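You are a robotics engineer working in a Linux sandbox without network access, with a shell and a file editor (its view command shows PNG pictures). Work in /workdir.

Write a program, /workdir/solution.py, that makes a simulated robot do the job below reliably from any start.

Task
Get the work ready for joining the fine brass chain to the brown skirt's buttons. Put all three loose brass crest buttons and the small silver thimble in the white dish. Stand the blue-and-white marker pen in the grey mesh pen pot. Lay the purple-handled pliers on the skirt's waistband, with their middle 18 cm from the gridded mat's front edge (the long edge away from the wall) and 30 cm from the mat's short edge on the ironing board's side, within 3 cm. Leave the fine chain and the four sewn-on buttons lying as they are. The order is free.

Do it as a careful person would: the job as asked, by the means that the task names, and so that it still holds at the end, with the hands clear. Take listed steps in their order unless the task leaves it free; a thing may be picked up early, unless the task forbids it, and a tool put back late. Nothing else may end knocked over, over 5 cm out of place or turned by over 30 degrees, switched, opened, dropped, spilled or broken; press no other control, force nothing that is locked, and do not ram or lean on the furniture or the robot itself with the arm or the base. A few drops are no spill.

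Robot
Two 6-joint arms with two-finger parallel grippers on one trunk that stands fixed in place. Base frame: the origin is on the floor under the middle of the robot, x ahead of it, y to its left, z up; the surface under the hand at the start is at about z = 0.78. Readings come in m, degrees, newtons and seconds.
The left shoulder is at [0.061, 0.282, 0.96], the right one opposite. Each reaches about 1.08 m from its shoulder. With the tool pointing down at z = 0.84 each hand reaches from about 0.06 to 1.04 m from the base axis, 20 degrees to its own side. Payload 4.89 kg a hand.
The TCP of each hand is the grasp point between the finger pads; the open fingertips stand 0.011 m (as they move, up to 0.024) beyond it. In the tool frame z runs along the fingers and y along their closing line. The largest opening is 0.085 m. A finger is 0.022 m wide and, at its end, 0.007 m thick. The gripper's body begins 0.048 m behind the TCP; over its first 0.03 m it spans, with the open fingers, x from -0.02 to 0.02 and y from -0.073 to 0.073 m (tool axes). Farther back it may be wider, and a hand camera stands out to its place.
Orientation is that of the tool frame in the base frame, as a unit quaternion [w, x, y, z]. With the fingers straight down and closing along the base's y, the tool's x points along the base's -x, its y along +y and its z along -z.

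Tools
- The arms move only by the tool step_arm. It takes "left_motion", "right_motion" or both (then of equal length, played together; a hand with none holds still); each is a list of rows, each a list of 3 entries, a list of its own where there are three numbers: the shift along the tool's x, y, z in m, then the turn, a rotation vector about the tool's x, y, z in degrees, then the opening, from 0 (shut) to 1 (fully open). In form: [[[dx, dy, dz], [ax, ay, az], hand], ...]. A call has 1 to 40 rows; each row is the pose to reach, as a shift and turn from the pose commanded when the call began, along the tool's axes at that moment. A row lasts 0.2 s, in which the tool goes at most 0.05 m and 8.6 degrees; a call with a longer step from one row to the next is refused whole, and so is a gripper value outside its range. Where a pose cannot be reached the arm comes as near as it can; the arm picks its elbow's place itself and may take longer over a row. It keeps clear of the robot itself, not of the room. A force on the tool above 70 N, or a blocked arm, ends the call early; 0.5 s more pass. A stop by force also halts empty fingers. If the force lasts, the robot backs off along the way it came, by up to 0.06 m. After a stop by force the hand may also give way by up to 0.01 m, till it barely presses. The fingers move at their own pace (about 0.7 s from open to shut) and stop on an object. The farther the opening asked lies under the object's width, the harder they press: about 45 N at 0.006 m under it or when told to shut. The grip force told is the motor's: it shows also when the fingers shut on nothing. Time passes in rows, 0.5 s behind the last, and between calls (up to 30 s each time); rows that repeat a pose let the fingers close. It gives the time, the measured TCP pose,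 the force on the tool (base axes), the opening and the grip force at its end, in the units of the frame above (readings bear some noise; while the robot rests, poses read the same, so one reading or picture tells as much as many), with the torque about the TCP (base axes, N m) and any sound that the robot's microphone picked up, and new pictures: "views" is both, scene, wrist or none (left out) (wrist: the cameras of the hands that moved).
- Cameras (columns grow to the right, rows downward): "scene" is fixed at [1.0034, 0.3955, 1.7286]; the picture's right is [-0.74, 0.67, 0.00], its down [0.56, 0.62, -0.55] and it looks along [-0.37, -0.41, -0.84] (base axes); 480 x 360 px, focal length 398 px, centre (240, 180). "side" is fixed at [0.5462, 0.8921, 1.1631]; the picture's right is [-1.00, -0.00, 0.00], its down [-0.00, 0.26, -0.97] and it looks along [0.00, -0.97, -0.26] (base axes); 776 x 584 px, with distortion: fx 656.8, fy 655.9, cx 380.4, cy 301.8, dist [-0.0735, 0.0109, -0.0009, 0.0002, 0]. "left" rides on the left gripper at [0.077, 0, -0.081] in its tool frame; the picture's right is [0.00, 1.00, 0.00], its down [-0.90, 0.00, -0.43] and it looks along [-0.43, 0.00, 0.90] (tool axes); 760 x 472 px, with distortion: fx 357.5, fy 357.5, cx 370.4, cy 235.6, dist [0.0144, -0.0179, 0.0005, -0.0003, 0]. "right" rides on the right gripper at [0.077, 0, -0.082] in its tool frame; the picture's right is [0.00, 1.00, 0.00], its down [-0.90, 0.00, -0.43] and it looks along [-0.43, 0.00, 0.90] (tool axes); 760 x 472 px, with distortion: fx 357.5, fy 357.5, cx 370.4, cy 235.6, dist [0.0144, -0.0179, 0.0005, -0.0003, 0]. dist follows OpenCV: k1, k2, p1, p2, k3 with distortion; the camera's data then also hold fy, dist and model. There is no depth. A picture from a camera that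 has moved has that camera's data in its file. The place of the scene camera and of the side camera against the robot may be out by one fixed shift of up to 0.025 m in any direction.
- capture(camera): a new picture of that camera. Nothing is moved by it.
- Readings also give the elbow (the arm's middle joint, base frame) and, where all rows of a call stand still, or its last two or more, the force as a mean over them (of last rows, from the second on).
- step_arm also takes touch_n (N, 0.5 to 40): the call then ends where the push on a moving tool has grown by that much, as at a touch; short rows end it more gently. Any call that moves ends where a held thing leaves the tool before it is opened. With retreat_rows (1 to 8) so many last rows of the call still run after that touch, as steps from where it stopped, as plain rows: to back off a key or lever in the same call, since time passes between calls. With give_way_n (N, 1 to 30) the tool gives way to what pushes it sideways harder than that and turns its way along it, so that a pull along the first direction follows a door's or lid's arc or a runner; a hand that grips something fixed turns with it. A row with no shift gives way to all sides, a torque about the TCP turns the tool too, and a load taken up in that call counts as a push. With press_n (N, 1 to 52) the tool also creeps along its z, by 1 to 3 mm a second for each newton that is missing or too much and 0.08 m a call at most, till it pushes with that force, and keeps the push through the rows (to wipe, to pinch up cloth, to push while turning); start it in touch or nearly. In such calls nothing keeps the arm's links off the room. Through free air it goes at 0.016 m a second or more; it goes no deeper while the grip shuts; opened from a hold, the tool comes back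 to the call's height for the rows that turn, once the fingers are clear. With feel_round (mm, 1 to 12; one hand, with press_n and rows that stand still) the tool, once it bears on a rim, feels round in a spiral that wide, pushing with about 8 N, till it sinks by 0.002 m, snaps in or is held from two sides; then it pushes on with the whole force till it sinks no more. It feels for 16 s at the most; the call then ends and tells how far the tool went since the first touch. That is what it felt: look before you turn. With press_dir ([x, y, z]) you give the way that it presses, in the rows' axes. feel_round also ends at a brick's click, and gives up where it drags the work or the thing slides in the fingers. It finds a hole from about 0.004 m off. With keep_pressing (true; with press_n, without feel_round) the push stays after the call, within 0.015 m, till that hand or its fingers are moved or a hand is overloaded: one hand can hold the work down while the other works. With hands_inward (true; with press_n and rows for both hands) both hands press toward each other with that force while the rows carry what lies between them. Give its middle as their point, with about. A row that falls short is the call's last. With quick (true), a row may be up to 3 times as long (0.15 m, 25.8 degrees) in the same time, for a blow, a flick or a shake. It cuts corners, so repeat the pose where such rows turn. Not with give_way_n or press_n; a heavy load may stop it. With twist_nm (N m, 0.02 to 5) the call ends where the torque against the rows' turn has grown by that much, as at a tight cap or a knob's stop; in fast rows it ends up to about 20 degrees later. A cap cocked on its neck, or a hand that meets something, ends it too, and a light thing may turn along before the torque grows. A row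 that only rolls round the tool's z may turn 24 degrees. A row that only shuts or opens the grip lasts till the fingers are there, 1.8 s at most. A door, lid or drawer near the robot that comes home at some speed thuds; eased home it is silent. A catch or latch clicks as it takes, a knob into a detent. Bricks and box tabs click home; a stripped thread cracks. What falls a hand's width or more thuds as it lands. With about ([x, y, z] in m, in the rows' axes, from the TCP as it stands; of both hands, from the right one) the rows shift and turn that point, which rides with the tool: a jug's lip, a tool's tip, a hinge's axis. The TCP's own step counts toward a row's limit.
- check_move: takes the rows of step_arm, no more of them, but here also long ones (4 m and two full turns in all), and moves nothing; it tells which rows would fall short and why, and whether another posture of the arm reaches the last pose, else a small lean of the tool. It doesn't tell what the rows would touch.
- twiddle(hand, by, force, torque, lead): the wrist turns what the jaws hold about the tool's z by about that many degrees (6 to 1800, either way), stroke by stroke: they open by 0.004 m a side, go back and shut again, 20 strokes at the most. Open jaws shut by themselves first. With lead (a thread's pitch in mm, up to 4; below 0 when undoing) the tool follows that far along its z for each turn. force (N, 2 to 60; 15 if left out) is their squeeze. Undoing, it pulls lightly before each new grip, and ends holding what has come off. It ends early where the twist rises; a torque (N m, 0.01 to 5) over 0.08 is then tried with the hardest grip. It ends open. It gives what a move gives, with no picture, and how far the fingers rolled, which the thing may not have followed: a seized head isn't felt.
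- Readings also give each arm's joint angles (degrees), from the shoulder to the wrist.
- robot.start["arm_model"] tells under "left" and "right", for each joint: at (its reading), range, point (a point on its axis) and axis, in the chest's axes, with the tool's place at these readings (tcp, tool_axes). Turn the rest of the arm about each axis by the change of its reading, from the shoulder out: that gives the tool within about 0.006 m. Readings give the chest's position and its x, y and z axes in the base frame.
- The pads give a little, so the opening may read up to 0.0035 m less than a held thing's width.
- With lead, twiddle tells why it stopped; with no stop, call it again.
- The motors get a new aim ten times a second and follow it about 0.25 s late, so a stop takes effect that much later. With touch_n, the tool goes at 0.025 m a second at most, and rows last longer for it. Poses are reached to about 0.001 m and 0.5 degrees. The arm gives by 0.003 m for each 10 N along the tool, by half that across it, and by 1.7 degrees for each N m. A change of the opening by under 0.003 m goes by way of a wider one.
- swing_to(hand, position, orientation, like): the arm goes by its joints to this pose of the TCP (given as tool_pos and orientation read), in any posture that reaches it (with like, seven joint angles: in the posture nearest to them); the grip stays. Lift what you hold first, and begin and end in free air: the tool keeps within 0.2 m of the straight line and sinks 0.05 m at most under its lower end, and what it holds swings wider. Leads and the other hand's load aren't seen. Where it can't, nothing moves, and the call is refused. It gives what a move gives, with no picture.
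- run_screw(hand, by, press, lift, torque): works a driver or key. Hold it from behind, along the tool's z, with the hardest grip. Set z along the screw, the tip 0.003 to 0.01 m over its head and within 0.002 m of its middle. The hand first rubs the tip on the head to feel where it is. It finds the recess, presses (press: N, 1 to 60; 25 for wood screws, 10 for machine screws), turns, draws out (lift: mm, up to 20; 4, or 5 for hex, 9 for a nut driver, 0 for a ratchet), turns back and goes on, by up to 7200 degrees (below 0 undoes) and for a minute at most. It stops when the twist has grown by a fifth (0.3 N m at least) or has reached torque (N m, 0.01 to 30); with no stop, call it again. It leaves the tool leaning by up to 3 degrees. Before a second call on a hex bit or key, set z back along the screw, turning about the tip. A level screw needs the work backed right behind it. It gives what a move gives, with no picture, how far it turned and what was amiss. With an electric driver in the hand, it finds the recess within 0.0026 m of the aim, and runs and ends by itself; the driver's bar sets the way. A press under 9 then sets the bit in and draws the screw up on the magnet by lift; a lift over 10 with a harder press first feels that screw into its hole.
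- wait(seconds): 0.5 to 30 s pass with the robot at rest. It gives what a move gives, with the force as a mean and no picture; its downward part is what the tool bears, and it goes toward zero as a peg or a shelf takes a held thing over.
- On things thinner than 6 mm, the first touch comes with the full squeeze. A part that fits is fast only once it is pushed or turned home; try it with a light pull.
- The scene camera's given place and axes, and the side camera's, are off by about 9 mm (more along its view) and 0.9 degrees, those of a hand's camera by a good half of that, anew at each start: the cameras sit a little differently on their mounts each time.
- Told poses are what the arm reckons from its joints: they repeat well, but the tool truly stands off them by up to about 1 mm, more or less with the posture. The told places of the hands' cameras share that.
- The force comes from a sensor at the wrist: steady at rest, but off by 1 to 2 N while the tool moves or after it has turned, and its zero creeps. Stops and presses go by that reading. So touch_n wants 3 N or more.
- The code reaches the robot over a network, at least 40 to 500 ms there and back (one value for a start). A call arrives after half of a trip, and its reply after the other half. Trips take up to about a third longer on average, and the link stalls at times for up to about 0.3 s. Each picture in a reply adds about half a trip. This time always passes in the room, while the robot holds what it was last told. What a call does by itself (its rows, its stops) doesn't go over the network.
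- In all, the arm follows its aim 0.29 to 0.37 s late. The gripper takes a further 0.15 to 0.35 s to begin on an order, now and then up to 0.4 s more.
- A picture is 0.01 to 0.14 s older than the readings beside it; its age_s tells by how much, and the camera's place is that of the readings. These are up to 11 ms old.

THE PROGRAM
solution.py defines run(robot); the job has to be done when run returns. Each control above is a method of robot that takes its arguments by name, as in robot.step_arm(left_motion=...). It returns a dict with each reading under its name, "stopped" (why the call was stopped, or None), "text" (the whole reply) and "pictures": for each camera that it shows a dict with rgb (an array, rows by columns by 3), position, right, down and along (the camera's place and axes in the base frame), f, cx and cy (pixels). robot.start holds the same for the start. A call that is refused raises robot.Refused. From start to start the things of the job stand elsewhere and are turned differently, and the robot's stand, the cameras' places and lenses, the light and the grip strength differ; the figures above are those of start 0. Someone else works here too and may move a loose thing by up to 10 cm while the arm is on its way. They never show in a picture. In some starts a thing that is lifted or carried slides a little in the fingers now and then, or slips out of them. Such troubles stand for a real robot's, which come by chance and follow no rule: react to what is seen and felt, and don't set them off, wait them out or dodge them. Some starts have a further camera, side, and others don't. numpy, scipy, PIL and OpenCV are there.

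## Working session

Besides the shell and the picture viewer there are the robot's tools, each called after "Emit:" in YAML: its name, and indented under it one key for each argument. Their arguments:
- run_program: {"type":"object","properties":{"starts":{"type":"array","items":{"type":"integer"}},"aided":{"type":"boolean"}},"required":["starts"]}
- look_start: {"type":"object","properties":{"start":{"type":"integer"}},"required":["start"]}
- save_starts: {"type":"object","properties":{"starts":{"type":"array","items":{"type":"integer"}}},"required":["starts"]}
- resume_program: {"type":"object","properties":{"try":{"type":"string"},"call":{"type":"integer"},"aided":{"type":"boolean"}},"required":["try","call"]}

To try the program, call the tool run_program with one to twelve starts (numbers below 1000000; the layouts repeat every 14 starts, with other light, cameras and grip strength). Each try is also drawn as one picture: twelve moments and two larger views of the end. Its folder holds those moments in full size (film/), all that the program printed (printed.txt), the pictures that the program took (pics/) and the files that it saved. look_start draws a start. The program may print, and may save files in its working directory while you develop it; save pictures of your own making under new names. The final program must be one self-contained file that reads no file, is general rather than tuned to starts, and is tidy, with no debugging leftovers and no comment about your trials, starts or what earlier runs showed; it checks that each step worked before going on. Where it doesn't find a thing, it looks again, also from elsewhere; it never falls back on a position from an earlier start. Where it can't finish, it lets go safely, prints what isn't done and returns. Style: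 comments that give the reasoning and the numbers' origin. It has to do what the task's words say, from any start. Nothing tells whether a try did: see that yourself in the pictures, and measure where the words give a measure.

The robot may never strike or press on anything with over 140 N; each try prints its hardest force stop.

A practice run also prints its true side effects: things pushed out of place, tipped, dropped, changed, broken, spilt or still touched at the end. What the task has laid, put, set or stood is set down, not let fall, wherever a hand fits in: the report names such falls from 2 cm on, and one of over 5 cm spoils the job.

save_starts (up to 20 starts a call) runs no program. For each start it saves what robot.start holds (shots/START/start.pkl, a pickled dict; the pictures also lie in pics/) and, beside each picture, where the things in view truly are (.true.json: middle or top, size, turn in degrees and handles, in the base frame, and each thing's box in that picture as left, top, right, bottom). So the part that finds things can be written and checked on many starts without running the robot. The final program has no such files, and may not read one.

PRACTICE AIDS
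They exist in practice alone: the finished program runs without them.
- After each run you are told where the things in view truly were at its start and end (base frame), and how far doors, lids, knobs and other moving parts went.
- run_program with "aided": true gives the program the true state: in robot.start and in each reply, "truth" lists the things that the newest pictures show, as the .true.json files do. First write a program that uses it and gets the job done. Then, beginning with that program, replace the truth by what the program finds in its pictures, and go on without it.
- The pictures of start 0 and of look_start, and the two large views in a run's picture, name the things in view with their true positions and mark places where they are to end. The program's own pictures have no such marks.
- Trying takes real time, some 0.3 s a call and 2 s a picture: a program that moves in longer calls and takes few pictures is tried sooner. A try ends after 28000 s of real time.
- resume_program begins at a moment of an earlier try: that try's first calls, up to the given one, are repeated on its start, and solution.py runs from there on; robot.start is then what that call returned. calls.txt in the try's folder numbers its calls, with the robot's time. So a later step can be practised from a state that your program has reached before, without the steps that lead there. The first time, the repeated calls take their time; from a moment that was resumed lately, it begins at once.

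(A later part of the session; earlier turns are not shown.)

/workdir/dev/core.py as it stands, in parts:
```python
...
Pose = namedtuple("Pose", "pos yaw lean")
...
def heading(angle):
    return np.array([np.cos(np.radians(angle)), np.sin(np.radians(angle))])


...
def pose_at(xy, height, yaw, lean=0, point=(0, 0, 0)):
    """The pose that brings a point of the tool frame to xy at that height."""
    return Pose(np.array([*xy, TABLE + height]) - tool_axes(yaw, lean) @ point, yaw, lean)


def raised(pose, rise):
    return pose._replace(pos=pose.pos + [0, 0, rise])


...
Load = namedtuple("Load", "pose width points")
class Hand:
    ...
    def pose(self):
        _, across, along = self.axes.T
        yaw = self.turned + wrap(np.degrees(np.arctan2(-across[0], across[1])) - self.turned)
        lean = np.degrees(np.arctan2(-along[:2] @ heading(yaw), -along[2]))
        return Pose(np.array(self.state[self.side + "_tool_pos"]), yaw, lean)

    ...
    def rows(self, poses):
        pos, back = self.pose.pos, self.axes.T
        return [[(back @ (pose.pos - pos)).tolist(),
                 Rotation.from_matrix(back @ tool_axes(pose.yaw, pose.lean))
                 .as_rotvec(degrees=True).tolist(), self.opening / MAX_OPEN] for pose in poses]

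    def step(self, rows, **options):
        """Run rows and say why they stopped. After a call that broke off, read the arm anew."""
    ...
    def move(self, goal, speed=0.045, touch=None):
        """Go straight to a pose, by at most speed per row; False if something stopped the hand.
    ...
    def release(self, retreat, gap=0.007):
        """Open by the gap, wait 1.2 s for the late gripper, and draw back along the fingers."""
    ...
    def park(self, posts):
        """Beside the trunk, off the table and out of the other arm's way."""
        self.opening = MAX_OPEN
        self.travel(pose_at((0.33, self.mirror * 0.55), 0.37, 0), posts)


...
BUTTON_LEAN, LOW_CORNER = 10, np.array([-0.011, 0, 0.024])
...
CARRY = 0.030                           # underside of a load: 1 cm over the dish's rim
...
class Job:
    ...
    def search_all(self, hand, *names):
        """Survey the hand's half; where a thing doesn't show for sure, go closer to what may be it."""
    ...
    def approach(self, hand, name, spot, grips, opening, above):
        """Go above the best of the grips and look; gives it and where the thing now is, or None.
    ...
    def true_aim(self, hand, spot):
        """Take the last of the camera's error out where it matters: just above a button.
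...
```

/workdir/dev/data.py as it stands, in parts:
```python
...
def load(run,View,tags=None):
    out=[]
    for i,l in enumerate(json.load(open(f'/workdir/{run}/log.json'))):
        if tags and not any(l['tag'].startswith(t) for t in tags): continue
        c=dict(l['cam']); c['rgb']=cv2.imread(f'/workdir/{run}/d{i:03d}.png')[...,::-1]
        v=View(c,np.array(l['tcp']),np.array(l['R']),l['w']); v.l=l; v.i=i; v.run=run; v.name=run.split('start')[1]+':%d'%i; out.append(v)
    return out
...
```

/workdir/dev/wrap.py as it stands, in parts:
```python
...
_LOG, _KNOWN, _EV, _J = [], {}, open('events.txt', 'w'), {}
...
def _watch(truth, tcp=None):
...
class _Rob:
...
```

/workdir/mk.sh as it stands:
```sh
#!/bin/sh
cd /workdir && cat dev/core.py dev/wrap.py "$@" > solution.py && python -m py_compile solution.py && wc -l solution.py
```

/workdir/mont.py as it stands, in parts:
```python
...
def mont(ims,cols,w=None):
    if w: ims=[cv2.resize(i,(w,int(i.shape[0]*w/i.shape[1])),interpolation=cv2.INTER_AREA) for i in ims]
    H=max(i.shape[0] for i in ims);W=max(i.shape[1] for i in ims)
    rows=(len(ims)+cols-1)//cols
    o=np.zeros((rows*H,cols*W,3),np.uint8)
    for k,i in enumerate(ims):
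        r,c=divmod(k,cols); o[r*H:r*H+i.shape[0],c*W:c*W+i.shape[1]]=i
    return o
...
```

```bash
cd /workdir && for r in 003_start0 004_start0 005_start0 006_start0 007_start0 008_start0 010_start1; do echo "== $r"; head -c 1500 runs/$r/printed.txt; echo; done; python - <<'E'
import json
L=json.load(open('runs/017_start20/log.json'))
print([t for t in L[14]['truth'] if 'spare' in t['name']][0])
E
```

```text
== 003_start0
dict_keys(['stopped', 'text', 'taken', 'truth', 'pictures']) taken
{'stopped': None, 'text': 'right hand would fall short: row 1 (row 1: joint 3 at its end (1 is at the shoulder); short by 0.361 m and 0.0 degrees; no clear posture reaches the last pose from here)', 'right hand would fall short': 'row 1 (row 1: joint 3 at its end (1 is at the shoulder); short by 0.361 m and 0.0 degrees; no clear posture reaches the last pose from here)', 'truth': [{'name': 'spare crest button', 'centre': [0.78, 0.25, 0.785], 'size': [0.021, 0.021, 0.006], 'yaw': -70.0, 'tilt': 180, 'foot_top_z': [0.782, 0.788]}, {'name': 'white dish', 'centre': [0.584, 0.264, 0.79], 'size': [0.1, 0.098, 0.02], 'yaw': -29.0, 'tilt': 0, 'foot_top_z': [0.78, 0.8]}, {'name': 'spare crest button', 'centre': [0.765, 0.21, 0.785], 'size': [0.021, 0.021, 0.006], 'yaw': 40.0, 'tilt': 180, 'foot_top_z': [0.782, 0.788]}, {'name': 'spare crest button', 'centre': [0.835, 0.26, 0.785], 'size': [0.021, 0.021, 0.006], 'yaw': -150.0, 'tilt': 180, 'foot_top_z': [0.782, 0.788]}, {'name': 'thimble', 'centre': [0.462, 0.194, 0.791], 'size': [0.018, 0.018, 0.022], 'yaw': 130.0, 'tilt': 0, 'foot_top_z': [0.78, 0.802]}, {'name': 'fabric marker', 'centre': [0.515, -0.025, 0.789], 'size': [0.135, 0.02, 0.018], 'yaw': -100.0, 'tilt': 0, 'foot_top_z': [0.78, 0.798]}, {'name': 'pen pot', 'centre': [0.643, -0.245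, 0.829], 'size': [0.08, 0.08, 0.098], 'yaw': -22.0, 'tilt': 0, 'foot_top_z': [0.78, 0.878]}, {'name': 'chain-nose pliers', 'cent
== 004_start0
[0.5504 0.4203 0.9498] 0.0853
[0.5499 0.4197 0.9497] 0.0853
[0.5499 0.4197 0.9497] 0.0384
[0.5499 0.4197 0.9497] 0.0173

== 005_start0
touch 0.8046
w 0.0204
spare crest button [([0.779, 0.25, 0.838], -70.0, 179), ([0.765, 0.21, 0.785], 40.0, 180), ([0.835, 0.26, 0.785], -150.0, 180)] tcp [0.7795 0.2505 0.8597] w 0.0204 F 45.3 [17.0]
dish touch 0.0019000000000000128 stopped in row 9 (left hand): the force on the tool changed by as much as was asked; the commanded pose now lies on the row's line, as far along as the tool got [0.3, -0.1, 0.6]
spare crest button [([0.601, 0.264, 0.787], -11.0, 180), ([0.765, 0.21, 0.785], 40.0, 180), ([0.835, 0.26, 0.785], -150.0, 180)] tcp [0.6007 0.2642 0.8694] w 0.0289 F 0.1 [17.0]
touch 0.8049
w 0.0129
spare crest button [([0.601, 0.264, 0.787], -11.0, 180), ([0.769, 0.211, 0.834], 43.0, 167), ([0.835, 0.26, 0.785], -150.0, 180)] tcp [0.7654 0.2095 0.8574] w 0.0129 F 44.9 [17.0]
dish touch -0.0017000000000000348 stopped in row 11 (left hand): the force on the tool changed by as much as was asked; the commanded pose now lies on the row's line, as far along as the tool got [-0.2, -0.1, 0.7]
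spare crest button [([0.6, 0.258, 0.787], -9.0, 180), ([0.641, 0.267, 0.78], -149.0, 0), ([0.835, 0.26, 0.785], -150.0, 180)] tcp [0.5843 0.2812 0.8695] w 0.0082 F 0.0 [17.0]
touch 0.8048
w 0.0037
spare crest button [([0.6, 0.258, 0.787], -9.0, 180), ([0.641, 0.267, 0.78], -149.0, 0), ([0.834, 0.261, 0.834], -150.0, 180)] tcp [0.8343 0.26   0.8574] w 0.0037 F 41.1 []
dish touch 0.0017000000000000348 stopped in row 10 (left hand): the force on the tool changed by as much as was asked; the co
== 006_start0
ask 0.0190 up 0.0005 touch 0.8053 z 0.8053 0.8078 Fz 3.6 w 0.0197 0.0190 f 0.6 0.1 [ -1.    1.1 -42.7] 180
ask 0.0190 up 0.0005 touch 0.8054 z 0.8054 0.8076 Fz 4.0 w 0.0197 0.0190 f 1.2 0.0 [ -0.7   0.9 -43.1] 180
ask 0.0190 up 0.0012 touch 0.8053 z 0.8063 0.8071 Fz 1.5 w 0.0197 0.0190 f 0.6 0.1 [ -0.6  -1.4 -44.8] 180
ask 0.0190 up 0.0012 touch 0.8054 z 0.8063 0.8070 Fz 1.5 w 0.0190 0.0190 f 0.2 0.0 [ -0.7   0.1 -44.3] 180
ask 0.0190 up 0.0020 touch 0.8054 z 0.8070 0.8078 Fz 1.1 w 0.0190 0.0190 f 0.5 0.0 [  0.6  -1.5 -44.6] 180
ask 0.0190 up 0.0020 touch 0.8050 z 0.8071 0.8080 Fz 1.1 w 0.0197 0.0190 f 0.3 0.0 [ -0.7   2.6 -44. ] 180
ask 0.0175 up 0.0005 touch 0.8052 z 0.8053 0.8081 Fz 3.3 w 0.0173 0.0173 f 0.1 0.0 [ -0.3   2.7 -42.3] 180
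ask 0.0175 up 0.0005 touch 0.8054 z 0.8058 0.8075 Fz 3.5 w 0.0177 0.0173 f 0.3 0.0 [ -1.8   1.3 -43.3] 180
ask 0.0175 up 0.0012 touch 0.8054 z 0.8063 0.8076 Fz 2.4 w 0.0173 0.0173 f 0.2 0.1 [ -1.6  -1.4 -43.6] 180
ask 0.0175 up 0.0012 touch 0.8055 z 0.8067 0.8068 Fz -0.3 w 0.0207 0.0207 f 17.1 16.6 [ -0.6   1.  -21.3] 180
ask 0.0175 up 0.0020 touch 0.8054 z 0.8072 0.8080 Fz 0.0 w 0.0163 0.0173 f 0.1 0.1 [  1.4   1.9 -45.2] 180
ask 0.0175 up 0.0020 touch 0.8053 z 0.8074 0.8074 Fz -0.3 w 0.0197 0.0197 f 6.7 6.0 [ -0.6  -0.4 -22.1] 179
ask 0.0160 up 0.0005 touch 0.8055 z 0.8055 0.8063 Fz 2.7 w 0.0207 0.0207 f 25.2 24.7 [ -1.    1.1 -21.5] 179
ask 0.0160 up 0.0005 touch 0.8052 z 0.8052 0.8062 Fz 2.6 w 0.0207 0.0207 f 26.3 26.4 [  0.2  -0.8 -21. 
== 007_start0
0.016 -0.001 14.3/16.0/-28/3.0! 16.3/15.6/-31/2.3! 20.7/20.7/-21/0.9 16.7/15.6/-31/2.3! 21.1/21.1/-21/1.3 16.3/15.6/-29/2.4! 15.0/18.7/-28/2.8! 20.7/20.7/-21/1.0
0.016 0 15.6/15.6/-42/2.7! 21.1/21.1/-21/0.9 16.0/15.6/-42/2.2! 15.6/15.6/-42/3.0! 16.0/15.6/-42/2.3! 15.6/15.6/-42/2.6! 16.0/15.6/-42/2.7! 21.1/21.1/-21/1.3
0.016 0.0008 15.6/15.6/-43/2.9! 15.6/15.6/-43/2.7! 15.6/15.6/-43/2.7! 15.6/15.6/-43/3.0! 15.6/15.6/-43/2.7! 20.7/20.7/-21/1.1 15.6/15.6/-43/2.8! 16.0/15.6/-43/2.7!
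0.013 -0.001 12.2/12.2/-40/3.1! 13.9/12.9/-22/2.9! 20.7/20.7/-21/1.4 20.7/20.7/-21/1.2 20.7/20.7/-22/1.0 20.7/20.7/-21/1.3 15.0/12.9/-22/3.2! 13.6/12.9/-43/3.6!
0.013 0 13.6/12.9/-29/3.3! 12.9/13.3/-22/3.5! 13.6/13.3/-43/3.9! 20.7/20.7/-21/1.3 13.3/12.9/-41/3.5! 12.9/12.9/-42/3.0! 20.7/20.7/-21/0.8 12.9/12.9/-23/3.5!
0.013 0.0008 20.7/20.7/-22/1.2 21.1/21.1/-21/1.1 13.9/12.2/-38/3.7! 12.9/12.9/-23/3.5! 20.7/20.7/-21/1.1 12.9/12.9/-23/3.4! 13.6/12.9/-43/3.8! 20.7/20.7/-21/1.0
0.0 -0.001 21.1/21.1/-22/1.0 12.2/12.2/-22/4.1! 20.7/20.7/-21/1.2 20.7/20.7/-21/1.2 0.0/0.0/-33/5.7! 20.7/20.7/-21/1.1 2.7/0.0/-27/3.8! 11.9/11.9/-23/4.0!
0.0 0 21.1/21.1/-21/1.2 12.2/12.2/-23/4.2! 21.1/21.1/-21/1.2 20.7/20.7/-21/0.9 20.7/20.7/-22/1.3 20.7/20.7/-20/1.2 12.2/12.2/-23/4.0! 20.7/20.7/-21/1.4
0.0 0.0008 11.2/11.2/-22/5.2! 11.9/11.9/-23/4.7! 11.9/11.9/-23/4.6! 20.7/20.7/-21/1.2 11.9/11.9/-23/4.2! 21.1/21.1/-21/1.1 11.6/11.6/-23/5.2! 1.4/1.4/-24/3.8!

== 008_start0
0 w25.2 z0.9 F0.0 dy-1 t180 | w22.4 z0.9 F-0.2 dy-1 t180 | w20.7 z1.0 F-0.1 dy-1 t180 | 20.7 -21 
0 w25.5 z1.0 F0.1 dy1 t180 | w22.4 z1.1 F-0.1 dy1 t180 | w20.7 z1.1 F0.0 dy-0 t180 | 20.7 -21 
0.002 w25.5 z1.0 F0.1 dy-2 t180 | w22.4 z1.0 F-0.1 dy-1 t180 | w20.7 z1.6 F-0.2 dy1 t179 | 20.7 -21 
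-0.002 w25.2 z1.1 F0.1 dy2 t180 | w22.4 z1.1 F0.1 dy1 t180 | w20.7 z1.2 F-0.3 dy-0 t180 | 20.7 -21 
0.004 w25.2 z1.0 F0.1 dy-2 t180 | w22.4 z1.0 F0.2 dy0 t180 | w20.7 z1.1 F-0.1 dy0 t180 | 20.7 -21 
-0.004 w25.5 z1.2 F-0.7 dy2 t180 | w22.4 z1.2 F-0.4 dy1 t180 | w20.7 z1.2 F-0.7 dy0 t179 | 20.7 -21 
0 w25.5 z1.4 F-0.1 dy0 t180 | w21.8 z1.4 F-0.1 dy0 t180 | w20.7 z1.5 F0.0 dy-1 t180 | 20.7 -21 
0 w25.5 z1.1 F-0.3 dy-1 t180 | w21.8 z1.2 F-0.2 dy0 t180 | w20.7 z1.2 F-0.2 dy0 t180 | 20.7 -21 
0.002 w25.5 z1.0 F-0.1 dy-2 t180 | w21.1 z1.0 F-0.1 dy-0 t180 | w20.7 z1.1 F-0.3 dy-0 t180 | 20.7 -22 
-0.002 w25.2 z1.1 F0.3 dy1 t180 | w21.1 z1.1 F0.3 dy0 t180 | w20.7 z1.2 F0.2 dy0 t180 | 20.7 -21 
0.004 w25.5 z1.3 F-0.2 dy-2 t180 | w21.8 z1.4 F-0.2 dy-0 t180 | w20.7 z1.5 F-0.5 dy-0 t180 | 20.7 -21 
-0.004 w25.5 z1.4 F-0.5 dy1 t180 | w21.8 z1.4 F-0.4 dy0 t180 | w20.4 z1.5 F-0.5 dy0 t179 | 20.4 -22 
0 w23.1 z1.0 F0.1 dy0 t180 | w20.7 z1.3 F0.5 dy0 t180 | 20.7 -21 
0 w23.1 z1.0 F-0.3 dy-0 t180 | w20.7 z1.1 F-0.1 dy-0 t180 | 5.1 -19 FAIL
0.002 w22.8 z1.2 F-0.2 dy-1 t180 | w2.4 z3.6 F5.0 dy0 t180 | 0.0 -29 FAIL
-0.002 w22.8 z1.0 F0.2 dy1 t180 | w21.1 z1.2 F0.6 dy0 t180 | 21.1 -21 
0.004 w23.1 z1.2 F-0.2 d
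== 010_start1
0 yaw -50 step 0.003 up 0.0012 touch 0.8057 F1.0 roll 0.21 pitch 0.10 z0.9 | w25.2 z0.9 F0.3 d-0,0 t180 | w22.0 z1.0 F1.0 d-0,0 t180 | w15.9 z3.1 F4.2 d0,-0 t180 | FAIL
0 yaw -50 step 0.002 up 0.0012 touch 0.8056 F1.1 roll -0.05 pitch 0.10 z0.9 | w25.2 z0.9 F0.1 d-0,-0 t180 | w22.0 z1.0 F0.4 d-0,-0 t180 | w15.7 z3.0 F6.1 d-0,-1 t180 | FAIL
0 yaw -50 step 0.002 up 0.0005 touch 0.8057 F1.0 roll 0.10 pitch 0.05 z0.1 | w25.5 z1.0 F2.5 d0,-0 t180 | w21.2 z1.2 F3.4 d-0,-0 t180 | w14.8 z3.1 F6.6 d0,-0 t180 | FAIL
0 yaw 0 step 0.003 up 0.0012 touch 0.8054 F0.7 roll 0.00 pitch 0.00 z1.0 | w25.2 z1.1 F0.1 d-0,-0 t180 | w22.0 z1.2 F0.1 d-0,-0 t180 | w16.5 z2.8 F3.4 d0,2 t165 | FAIL
0 yaw 0 step 0.002 up 0.0012 touch 0.8059 F0.9 roll -0.57 pitch 0.11 z1.0 | w25.5 z1.1 F-0.1 d-0,-0 t180 | w21.5 z1.0 F0.1 d-0,-0 t180 | w16.5 z2.9 F3.5 d0,-0 t180 | FAIL
0 yaw 0 step 0.002 up 0.0005 touch 0.8057 F1.4 roll 0.00 pitch -0.11 z0.0 | w25.2 z0.8 F3.0 d-1,0 t180 | w22.3 z1.0 F3.5 d-1,-0 t180 | w14.5 z2.9 F6.4 d-0,0 t180 | FAIL
1 yaw -50 step 0.003 up 0.0012 touch 0.8056 F0.2 roll -0.16 pitch -0.20 z0.9 | w25.5 z0.9 F-0.4 d-0,1 t180 | w22.3 z1.0 F-0.3 d-0,1 t180 | w16.5 z2.4 F3.4 d-0,-3 t167 | FAIL
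1 yaw -50 step 0.002 up 0.0012 touch 0.8057 F0.8 roll 0.10 pitch 0.05 z1.1 | w25.5 z1.1 F-0.3 d0,-0 t180 | w22.0 z1.2 F0.1 d0,-0 t180 | w15.9 z3.0 F3.4 d0,-0 t180 | FAIL
1 yaw -50 step 0.002 up 0.0005 touch 0.8057 F0.9 roll 0.20 pitch -0.16 z0.2 | w25.2 z0.7 F2.0 d-0,-0 t180 | w22.0 z1.1 F0.7 d-0,1 t180 |
{'name': 'spare crest button', 'centre': [0.78, 0.3, 0.785], 'size': [0.021, 0.021, 0.006], 'yaw': -70.0, 'tilt': 180, 'foot_top_z': [0.782, 0.788]}
```

```bash
cd /workdir && python - <<'E'
import sys; sys.path[:0]=['dev','.']
from core import *; from data import *; from mont import mont
V=load('runs/017_start20',View)
ims=[]
for i in (14,19,20,24,28,29):
    v=V[i]; c=v.rgb[120:400,230:510][...,::-1]; ims.append(cv2.resize(c,(460,460),interpolation=cv2.INTER_CUBIC))
cv2.imwrite('v/a.png',mont(ims,3))
E
```

```text
(no output)
```

View /workdir/v/a.png

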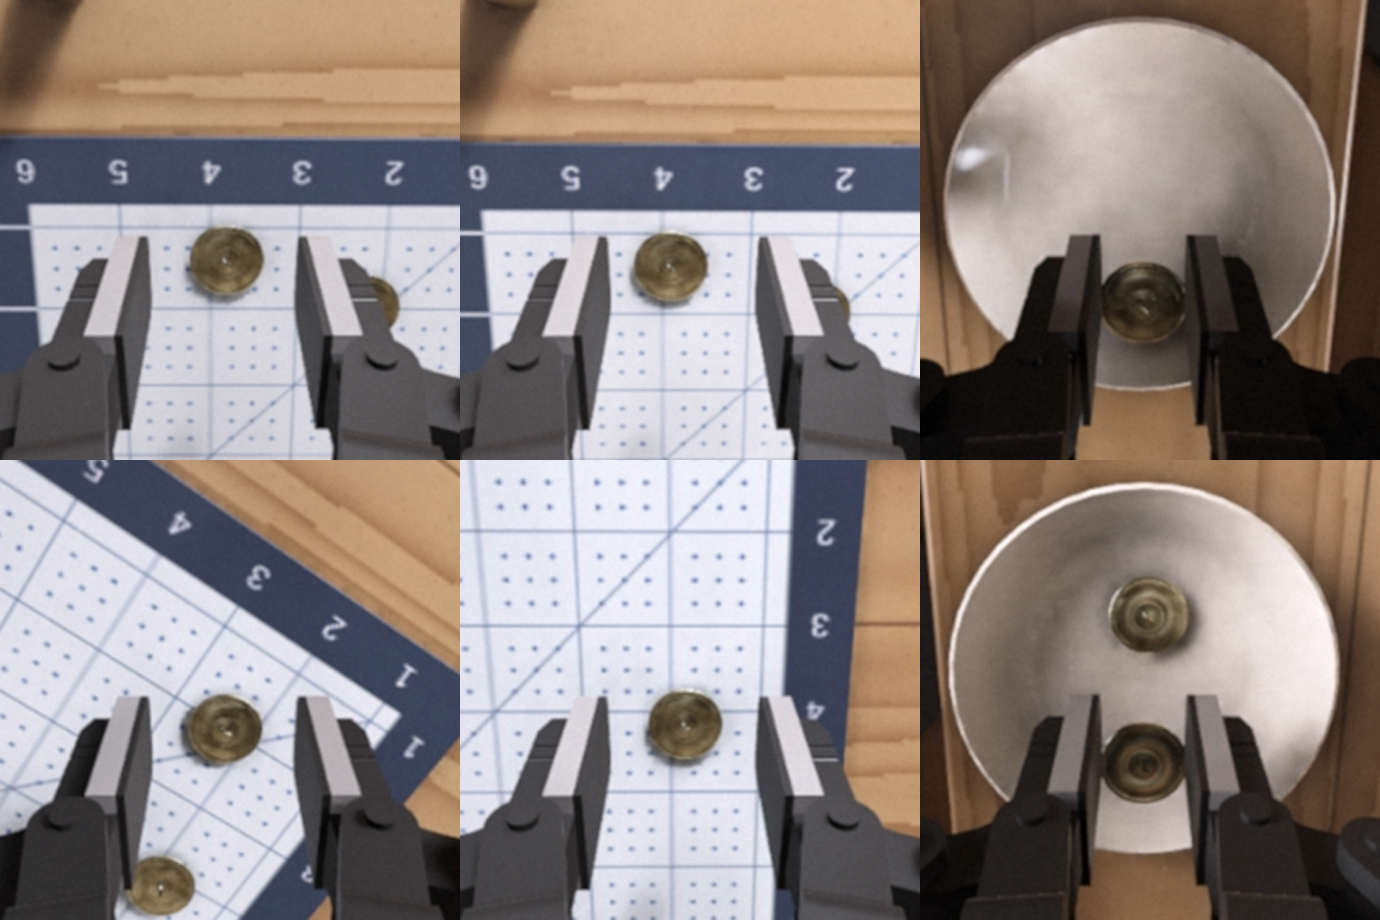

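```bash
cd /workdir && head -c 3500 runs/005_start0/printed.txt | tail -c 2200; echo; for r in 011_start0 011_start1 012_start0 012_start1; do echo "== $r"; head -c 1800 runs/$r/printed.txt; echo; done
```

```text
0.261, 0.834], -150.0, 180)] tcp [0.8343 0.26   0.8574] w 0.0037 F 41.1 []
dish touch 0.0017000000000000348 stopped in row 10 (left hand): the force on the tool changed by as much as was asked; the commanded pose now lies on the row's line, as far along as the tool got [0.0, -0.2, 0.1]
spare crest button [([0.6, 0.258, 0.787], -9.0, 180), ([0.641, 0.267, 0.78], -149.0, 0), ([0.566, 0.264, 0.787], -90.0, 180)] tcp [0.5676 0.2645 0.87  ] w 0.0119 F 0.2 [17.0]
w 0.016
thimble [([0.463, 0.194, 0.84], 130.0, 0)] tcp [0.4621 0.1946 0.8608] w 0.016 F 44.5 [17.0]
dish touch 0.0045999999999999375 stopped in row 8 (left hand): the force on the tool changed by as much as was asked; the commanded pose now lies on the row's line, as far along as the tool got [0.1, -0.2, 0.6]
thimble [([0.584, 0.246, 0.796], 131.0, 6)] tcp [0.5838 0.2472 0.8704] w 0.0235 F 0.1 [17.0]
white dish [([0.583, 0.26, 0.79], -30.0, 0)] tcp [0.5838 0.2472 0.8704] w 0.0235 F 0.1 [17.0]
touch 0.8013
chain-nose pliers [([0.666, -0.093, 0.784], -3.0, 0)] tcp [ 0.6794 -0.0889  0.8046] w 0.0252 F 44.5 [-0.0]
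chain-nose pliers [([0.666, -0.092, 0.839], -3.0, 0)] tcp [ 0.6795 -0.0883  0.8597] w 0.0252 F 44.9 [-0.0]
chain-nose pliers [([0.895, -0.299, 0.839], -85.0, 0)] tcp [ 0.9004 -0.3116  0.8608] w 0.0252 F 44.6 [-0.0]
skirt touch 0.0035000000000000586 stopped in row 11 (right hand): the force on the tool changed by as much as was asked; the commanded pose now lies on the row's line, as far along as the tool got
chain-nose pliers [([0.894, -0.299, 0.787], -85.0, 0)] tcp [ 0.8999 -0.3115  0.8081] w 0.0252 F 44.8 [-0.0]
chain-nose pliers [([0.891, -0.298, 0.788], -80.0, 0)] tcp [ 0.8995 -0.3123  0.8999] w 0.0384 F 0.1 [17.1]
chain-nose pliers [([0.891, -0.298, 0.788], -80.0, 0)] tcp [ 0.8998 -0.3127  1.0004] w 0.0384 F 0.1 [17.1]
-0.49999999999999994
fabric marker [([0.515, -0.025, 0.789], -100.0, 0)] tcp [ 0.5051 -0.0783  0.8383] w 0.0425 F 0.0 []
None
fabric marker [([0.515, -0.025, 0.789], -100.0, 0)] tcp [ 0.5054 -0.0777  0.8071] w 0.0204 F 44.8 []
[0.09578985 0.00051603 0.07621556] [-0.86597926 -0.0011677  -0.50007856]
fabric marker [([0.515, -0.024, 0.94], -100.0, 1)] tcp [ 0.5057 -0.0773  0.9584] w 0.0
== 011_start0
STOP stopped in row 2 (left hand): the held thing left the tool; the commanded pose is now the measured one []
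0 285:16.3/16.0- 270:12.9/16.0- 260:20.7/20.7+ 248:16.0/16.0- 237:20.7/20.7+ 226:16.3/16.3- 215:20.7/20.7+ 204:15.6/15.6- 193:20.7/20.7+ 181:16.3/16.3- 170:20.7/20.7+ 159:16.3/16.3- 148:16.3/16.3- 136:16.3/16.3- 125:16.3/16.3- 113:16.0/16.0-

== 011_start1
STOP stopped in row 2 (left hand): the held thing left the tool; the commanded pose is now the measured one []
STOP stopped in row 2 (left hand): the held thing left the tool; the commanded pose is now the measured one []
STOP stopped in row 2 (left hand): the held thing left the tool; the commanded pose is now the measured one []
STOP stopped in row 2 (left hand): the held thing left the tool; the commanded pose is now the measured one []
1 285:12.8/12.8+ 273:3.5/3.5+ 262:20.9/20.9+ 251:3.5/3.5+ 239:20.9/20.9+ 227:0.0/0.0- 213:20.9/20.9+ 202:1.7/1.2+ 185:1.2/1.2+ 174:0.0/0.0- 161:1.2/1.2+ 153:2.0/0.0- 150:11.9/11.9+ 137:2.9/0.0- 130:12.5/12.5+ 116:3.5/3.5+

== 012_start0
(6, 0, 0.9) 5 / 19 295- 275- 268- 250- 243- 231- 224- 216C 185C 158- 147C 139- 134- 119- dz -0.0005

== 012_start1
(6, 2.5, 0.9) 5 / 19 305- 295- 275- 266- 260C 252- 242- 223- 214C 202- 183- 163- 155- 145- dz -0.0002
```

```bash
cd /workdir && for i in 0 1 2 3 4 5 6 7 8 9 10 11; do grep -v STOP runs/012_start$i/printed.txt | cut -c1-220; grep -c STOP runs/012_start$i/printed.txt; done; for i in 2 3 4 5 6 7 8 9 10 11; do grep -v STOP runs/011_start$i/printed.txt | cut -c1-300; done; for r in runs/013_start*; do echo $r; grep -h "SLID spare\|STOP.*spare\|^m\|^w" $r/printed.txt | cut -c1-200; done
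```

```text
(6, 0, 0.9) 5 / 19 295- 275- 268- 250- 243- 231- 224- 216C 185C 158- 147C 139- 134- 119- dz -0.0005
0
(6, 2.5, 0.9) 5 / 19 305- 295- 275- 266- 260C 252- 242- 223- 214C 202- 183- 163- 155- 145- dz -0.0002
0
(10, 0, 0.9) 17 / 19 175C 139L dz -0.0006
0
(10, 2.5, 0.9) 9 / 19 295L 274- 267- 253- 243- 223- 199- 180- 161- 132- dz 0.0005
0
(10, -2, 0.9) 2 / 19 284- 277- 160C 115- 107- 100- 72- 62- 54- 42C 73L 60- 54- 42C 78- 69- 57- dz -0.0001
0
(14, 1, 0.9) 8 / 19 305C 315- 290- 280C 269- 259C 244- 224- 212C 184- 177- dz -0.0008
0
Traceback (most recent call last):
  File "solution.py", line 81, in run
    L.ask=.034; L.move(p+[0,0,.007],yaw,lean); L.move(p-[0,0,.008],step=.003,touch_n=4); z=L.p[2]
                                               ~~~~~~^^^^^^^^^^^^^^^^^^^^^^^^^^^^^^^^^^
  File "solution.py", line 25, in move
    s.r=s.robot.step_arm(**{s.side+'_motion':rows},**kw); s.yaw,s.lean=yaw,lean
        ~~~~~~~~~~~~~~~~^^^^^^^^^^^^^^^^^^^^^^^^^^^^^^^^
Refused: row 1 steps farther than a row can; nothing moved
0
(30, 2, 0.9) 9 / 19 305- 302- 288L 273- 261- 244- 228L 227- 221L 161L dz -0.0005
0
Traceback (most recent call last):
  File "solution.py", line 81, in run
    L.ask=.034; L.move(p+[0,0,.007],yaw,lean); L.move(p-[0,0,.008],step=.003,touch_n=4); z=L.p[2]
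                                               ~~~~~~^^^^^^^^^^^^^^^^^^^^^^^^^^^^^^^^^^
  File "solution.py", line 25, in move
    s.r=s.robot.step_arm(**{s.side+'_motion':rows},**kw); s.yaw,s.lean=yaw,lean
        ~~~~~~~~~~~~~~~~^^^^^^^^^^^^^^^^^^^^^^^^^^^^^^^^
Refused: row 1 steps farther than a row can; nothing moved
0
Traceback (most recent call last):
  File "solution.py", line 81, in run
    L.ask=.034; L.move(p+[0,0,.007],yaw,lean); L.move(p-[0,0,.008],step=.003,touch_n=4); z=L.p[2]
                                               ~~~~~~^^^^^^^^^^^^^^^^^^^^^^^^^^^^^^^^^^
  File "solution.py", line 25, in move
    s.r=s.robot.step_arm(**{s.side+'_motion':rows},**kw); s.yaw,s.lean=yaw,lean
        ~~~~~~~~~~~~~~~~^^^^^^^^^^^^^^^^^^^^^^^^^^^^^^^^
Refused: row 1 steps farther than a row can; nothing moved
0
(10, 0, 0) 15 / 19 268- 239C 207L 201C dz -0.0006
0
(30, 0, 0) 15 / 19 295L 266L 222L 136L dz 0.0000
0
SHORT [0.8323 0.2584 0.8191] [0.8315 0.2586 0.8147] chest axes: [[1.0, 0.0, 0.0], [0.0, 1.0, 0.0], [0.0, 0.0, 1.0]]
SHORT [0.8313 0.2594 0.8194] [0.8308 0.2595 0.8153] chest axes: [[1.0, 0.0, 0.0], [0.0, 1.0, 0.0], [0.0, 0.0, 1.0]]
SHORT [0.83   0.2589 0.8193] [0.829  0.2595 0.8154] chest axes: [[1.0, 0.0, 0.0], [0.0, 1.0, 0.0], [0.0, 0.0, 1.0]]
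SHORT [0.8281 0.2596 0.8196] [0.828  0.2591 0.814 ] chest axes: [[1.0, 0.0, 0.0], [0.0, 1.0, 0.0], [0.0, 0.0, 1.0]]
SHORT [0.8279 0.2592 0.8193] [0.8267 0.2606 0.8142] chest axes: [[1.0, 0.0, 0.0], [0.0, 1.0, 0.0], [0.0, 0.0, 1.0]]
2 285:16.7/16.1- 272:13.3/16.1- 261:20.8/21.1+ 249:13.9/16.1- 238:20.8/20.8+ 226:14.9/18.9- 215:20.8/20.8+ 203:13.9/16.1- 192:21.1/21.1+ 181:12.7/16.1- 170:20.8/20.8+ 158:17.0/30.7- 147:16.4/19.2- 137:16.7/16.1- 128:16.1/19.2- 117:16.7/15.5-
SHORT [0.8331 0.31   0.8203] [0.8331 0.3101 0.8121] chest axes: [[1.0, 0.0, -0.0001], [0.0, 1.0, -0.0001], [0.0001, 0.0001, 1.0]]
SHORT [0.8338 0.3105 0.8202] [0.8336 0.3104 0.8122] chest axes: [[1.0, 0.0, 0.0], [0.0, 1.0, 0.0], [0.0, 0.0, 1.0]]
SHORT [0.833  0.3112 0.8202] [0.8331 0.3122 0.8124] chest axes: [[1.0, 0.0, -0.0001], [0.0, 1.0, 0.0], [0.0001, 0.0, 1.0]]
SHORT [0.8328 0.3132 0.8202] [0.8321 0.3136 0.8131] chest axes: [[1.0, 0.0, 0.0], [0.0, 1.0, 0.0], [0.0, 0.0, 1.0]]
SHORT [0.8338 0.3121 0.8203] [0.8336 0.3119 0.8121] chest axes: [[1.0, 0.0, 0.0], [0.0, 1.0, 0.0], [0.0, 0.0, 1.0]]
3 285:16.4/16.0- 273:15.2/18.4- 262:21.2/21.2- 248:14.8/16.4- 237:20.8/20.8- 226:14.8/16.4- 215:20.8/20.8- 203:16.0/15.2- 192:20.8/20.8+ 181:16.4/30.8- 172:21.2/21.2- 159:14.8/19.6- 148:16.8/15.6- 136:13.6/16.4- 125:16.8/19.2- 113:13.6/15.6-
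4 285:20.9/20.9+ 273:14.9/16.1- 267:19.9/13.7- 254:20.9/20.9+ 244:15.6/15.6- 230:20.9/20.9+ 219:20.9/20.9+ 208:20.9/20.9+ 197:20.9/20.9+ 185:20.9/20.9+ 174:20.9/20.9+ 164:20.9/20.9+ 154:19.2/16.3- 137:15.6/15.6- 126:20.9/20.9+ 115:29.5/15.6-
5 285:0.0/0.0- 275:0.0/0.0- 265:0.0/0.0- 253:0.0/0.0- 242:0.0/0.0- 229:0.0/0.0- 214:0.0/0.0- 199:1.3/1.3- 186:1.3/1.3- 175:0.7/0.7- 165:0.7/0.7- 154:0.0/0.0- 146:0.0/0.0- 140:0.0/0.0- 131:0.0/0.0- 122:0.0/0.0-
6 285:15.0/19.2- 271:16.1/16.1- 263:20.6/20.6+ 252:15.7/18.9- 244:16.1/16.4- 228:16.4/16.4- 218:21.3/21.3+ 206:14.0/16.1- 195:21.3/21.3+ 183:14.0/16.4- 172:20.6/20.6+ 160:16.8/16.1- 152:20.6/21.3+ 137:14.0/16.1- 126:12.9/16.4- 113:16.4/16.1-
7 285:16.0/16.0- 270:16.0/16.0- 259:20.7/20.7+ 248:15.6/15.6- 237:20.7/20.7+ 225:16.0/15.6- 213:20.7/20.7+ 203:15.6/16.0- 192:20.3/20.3+ 180:16.4/16.4- 169:20.7/20.7+ 157:16.4/16.4- 146:16.4/16.4- 136:16.4/16.4- 124:16.0/16.0- 113:16.0/16.0-
8 285:16.5/16.5- 273:15.9/15.9- 262:15.3/15.3- 252:16.5/16.5- 241:14.7/16.5- 228:16.5/16.5- 217:18.9/15.9- 204:15.9/15.9- 193:15.6/15.6- 181:15.6/15.6- 170:15.3/15.3- 158:15.6/15.6- 146:16.5/16.5- 135:15.9/15.9- 124:16.5/15.9- 113:15.9/15.9-
9 285:13.3/12.9- 272:12.5/12.5- 262:20.7/20.7+ 250:13.3/25.0- 238:20.7/20.7+ 227:12.5/12.5- 216:21.1/21.1+ 205:11.7/11.7- 194:20.7/20.7+ 182:13.7/12.1- 171:20.7/20.7+ 160:12.5/12.5- 149:12.1/12.1- 136:12.1/12.1- 125:12.9/12.5- 113:12.5/12.5-
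10 285:20.7/20.7+ 274:21.3/21.3+ 263:20.7/20.7+ 251:21.3/21.3+ 241:20.7/20.7+ 229:20.4/20.4+ 222:21.3/21.3+ 211:20.7/20.7+ 201:21.3/21.3+ 185:20.7/20.7+ 178:21.3/21.3+ 167:20.7/20.7+ 156:21.3/21.3+ 145:20.7/20.7+ 134:15.3/15.9- 122:20.7/20.7+
11 285:20.9/20.9+ 274:20.4/16.1- 261:20.9/20.9+ 249:30.5/16.3- 237:20.9/20.9+ 226:20.9/20.9+ 214:20.9/20.9+ 203:20.9/20.9+ 191:20.9/20.9+ 180:20.9/20.9+ 169:20.9/20.9+ 158:20.9/20.9+ 147:20.9/20.9+ 135:21.1/21.1+ 124:20.9/20.9+ 112:21.1/21.1+
runs/013_start10
SLID spare cre [-9. -0. 21.] [21.  1. 54.] [0.531, 0.135, 0.787] -54.0 180 w 0.0147 t 131.8
STOP stopped in row 7 (left hand): the held thing left the tool; the comman 131.8 spare crest button []
SLID spare cre [21.  1. 54.] [-5. 11. 50.] [0.531, 0.135, 0.787] -54.0 180 w 0.0159 t 133.3
SLID spare cre [-10.   0.  22.] [-9.  1. 33.] [0.505, 0.136, 0.787] -176.0 180 w 0.0147 t 197.7
STOP stopped in row 6 (left hand): the held thing left the tool; the comman 197.7 spare crest button []
SLID spare cre [-9.  1. 33.] [-6.  3. 26.] [0.504, 0.138, 0.787] -179.0 180 w 0.0159 t 199.6
m10+ m10+ w10- w10+ lost w-10- w-10+ m10+
runs/013_start11
m10+ m10+ w10+ m-10+
runs/013_start12
m10+ m10+ w-10+ m10+
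runs/013_start13
m-10+ m-10+ w-10+ m10- m10+
runs/013_start14
SLID spare cre [-10.  -3.  23.] [-16.  -1.  55.] [0.78, 0.25, 0.785] -74.0 180 w 0.016 t 66.6
SLID spare cre [-16.  -1.  55.] [-173.  -55.   27.] [0.765, 0.21, 0.785] 40.0 180 w 0.016 t 69.1
m10+ lost m10+ m10+ w10+ m10+
runs/013_start2
STOP stopped in row 2 (left hand): the held thing left the tool; the comman 116.0 spare crest button []
m-10+ m-10+ w-10- w-10+ m10- m10+
runs/013_start3
SLID spare cre [-10.   3.  22.] [-15.  -1.  54.] [0.765, 0.259, 0.785] 46.0 180 w 0.016 t 96.6
SLID spare cre [-15.  -1.  54.] [ 65. -43.  67.] [0.567, 0.289, 0.787] -70.0 180 w 0.016 t 98.8
m-10+ m10+ m-10- m-10+ m-10+
runs/013_start4
m10+ m10- m10+ w10+ m10+
runs/013_start5
SLID spare cre [10.  2. 23.] [16.  2. 55.] [0.781, 0.252, 0.785] -71.0 180 w 0.0158 t 78.8
SLID spare cre [16.  2. 55.] [-226.  145.   97.] [0.765, 0.21, 0.785] 40.0 180 w 0.0158 t 83.0
SLID spare cre [10.  0. 21.] [10. -1. 52.] [0.525, 0.064, 0.786] 155.0 17 w 0.0191 t 235.3
STOP stopped in row 1 (left hand): the held thing left the tool; the comman 235.3 spare crest button []
SLID spare cre [10. -1. 52.] [-7. -0. 55.] [0.522, 0.077, 0.787] -81.0 180 w 0.0165 t 236.7
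SLID spare cre [-7. -0. 55.] [-10.  -0.  42.] [0.522, 0.077, 0.787] -81.0 180 w 0.0165 t 237.9
SLID spare cre [-10.  -0.  42.] [-12.   0.  27.] [0.522, 0.077, 0.787] -81.0 180 w 0.0165 t 240.5
m-10+ lost m10+ m-10- m-10+ w-10- w-10+ m-10+
runs/013_start7
SLID spare cre [-11.  -1.  21.] [-10.  -4.  23.] [0.728, 0.247, 0.786] -72.0 174 w 0.014 t 67.3
STOP stopped in row 2 (left hand): the held thing left the tool; the comman 67.3 spare crest button []
SLID spare cre [-10.  -4.  23.] [-16.  -4.  53.] [0.728, 0.247, 0.785] -72.0 180 w 0.016 t 69.2
SLID spare cre [-16.  -4.  53.] [-188. -161.   23.] [0.728, 0.247, 0.785] -72.0 180 w 0.016 t 72.3
m10+ lost m-10- m-10+ m-10+ w-10+ m10+
runs/013_start8
SLID spare cre [-10.   0.  22.] [-13.  -8.  44.] [0.778, 0.294, 0.785] -74.0 180 w 0.0144 t 80.0
STOP stopped in row 4 (left hand): the held thing left the tool; the comman 80.0 spare crest button []
SLID spare cre [-13.  -8.  44.] [-15.  -8.  55.] [0.778, 0.294, 0.785] -74.0 180 w 0.0156 t 81.1
SLID spare cre [-15.  -8.  55.] [-111.   85.   39.] [0.765, 0.26, 0.785] 40.0 180 w 0.0156 t 83.6
m10- m10+ lost m-10- m-10+ m-10+ w10- w10+ m10+
runs/013_start9
SLID spare cre [-9. -0. 21.] [-30.  12.  50.] [0.578, 0.337, 0.783] -9.0 180 w 0.0156 t 129.1
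STOP stopped in row 8 (left hand): the held thing left the tool; the comman 129.1 spare crest button []
SLID spare cre [-30.  12.  50.] [-3. 11. 51.] [0.52, 0.334, 0.787] -35.0 180 w 0.0156 t 130.3
m-10+ m-10+ w10+ lost w10- w10+ m-10+
```

```bash
cd /workdir && cat > dev/x_bite.py <<'E'


def run(robot):
    robot = _Rob(robot); _watch(robot.start.get('truth') or [])
    job = Job(robot); H = job.left
    job.right.park([]); job.search_all(H, 'dish', 'button')
    rng = np.random.default_rng(int(abs(job.seen['dish'][0].xy[0]) * 1e6))
    combos = list(itertools.product((7, 12), (0.0011, -0.003), (0.016, 0.0182), (0.0002, 0.0012)))
    out = []
    for k in rng.permutation(len(combos)):
        lean, back, ask, bite = combos[k]
        for rep in range(4):
            if not job.seen['button']: job.search_all(H, 'button')
            spot = job.seen['button'][-1]; liked = rng.uniform(-90, 60)
            at = lambda xy, yaw: pose_at(xy + bite * heading(yaw), 0, yaw, lean, LOW_CORNER)
            yaws = sorted(liked + np.arange(-6, 7) * 15, key=lambda y: abs(y - liked))
            ready = job.approach(H, 'button', spot, [at(spot.xy, y) for y in yaws], 0.034, CARRY)
            if ready and not job.aim_trued: job.true_aim(H, ready[1]); continue
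            if ready: break
        else: continue
        grip, spot = ready; pose = at(spot.xy, grip.yaw)
        T = min(_KNOWN['spare crest button'], key=lambda t: np.linalg.norm(spot.xy - t['centre'][:2]))
        H.move(raised(pose, 0.012)); H.move(raised(pose, -0.008), 0.003, touch=4); z0 = H.pose.pos[2]
        H.move(raised(H.pose, back)); F = []
        for w in (0.0255, 0.022, ask): H.grip(w); F.append((round(H.state['left_contact_force'][2], 1), round((H.pose.pos[2] - z0) * 1000, 1)))
        w0, f0 = H.width, H.state['left_finger_force']; res = 'ride'
        if w0 > 0.0198 and f0 > 3:
            H.load = Load(H.pose, 0.0195, np.zeros((1, 3))); up = H.pose._replace(pos=np.r_[H.pose.pos[:2], z0 + 0.0011 + 0.004])
            H.move(up, 0.004); res = 'lift'
            if not H.dropped:
                res = 'ok'
                for i in range(3):
                    ps = [Pose(up.pos + [0.006 * np.sin(t * 1.3), 0.006 * np.sin(t * 0.9), 0], up.yaw + 12 * np.sin(t * np.pi / 6), lean) for t in range(1, 13)] + [up]
                    H.step(H.rows(ps))
                    if H.dropped: res = 'hold%d' % i; break
            w1 = H.width
            H.move(raised(up, -0.003), 0.004); H.release(0.02)
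        else: w1 = 0; H.grip(0.034); H.move(raised(H.pose, 0.03))
        out.append(dict(lean=lean, back=back, ask=ask, bite=bite, res=res, w0=w0, w1=w1, f0=f0, F=F, rel=(grip.yaw - T['yaw']) % 360, yaw=grip.yaw, err=float((spot.xy - T['centre'][:2]) @ heading(grip.yaw)), at=T['centre']))
        json.dump(out, open('bite.json', 'w'))
    print(*[o['res'] for o in out])
E
./mk.sh dev/x_bite.py
```

```text
1214 solution.py
```

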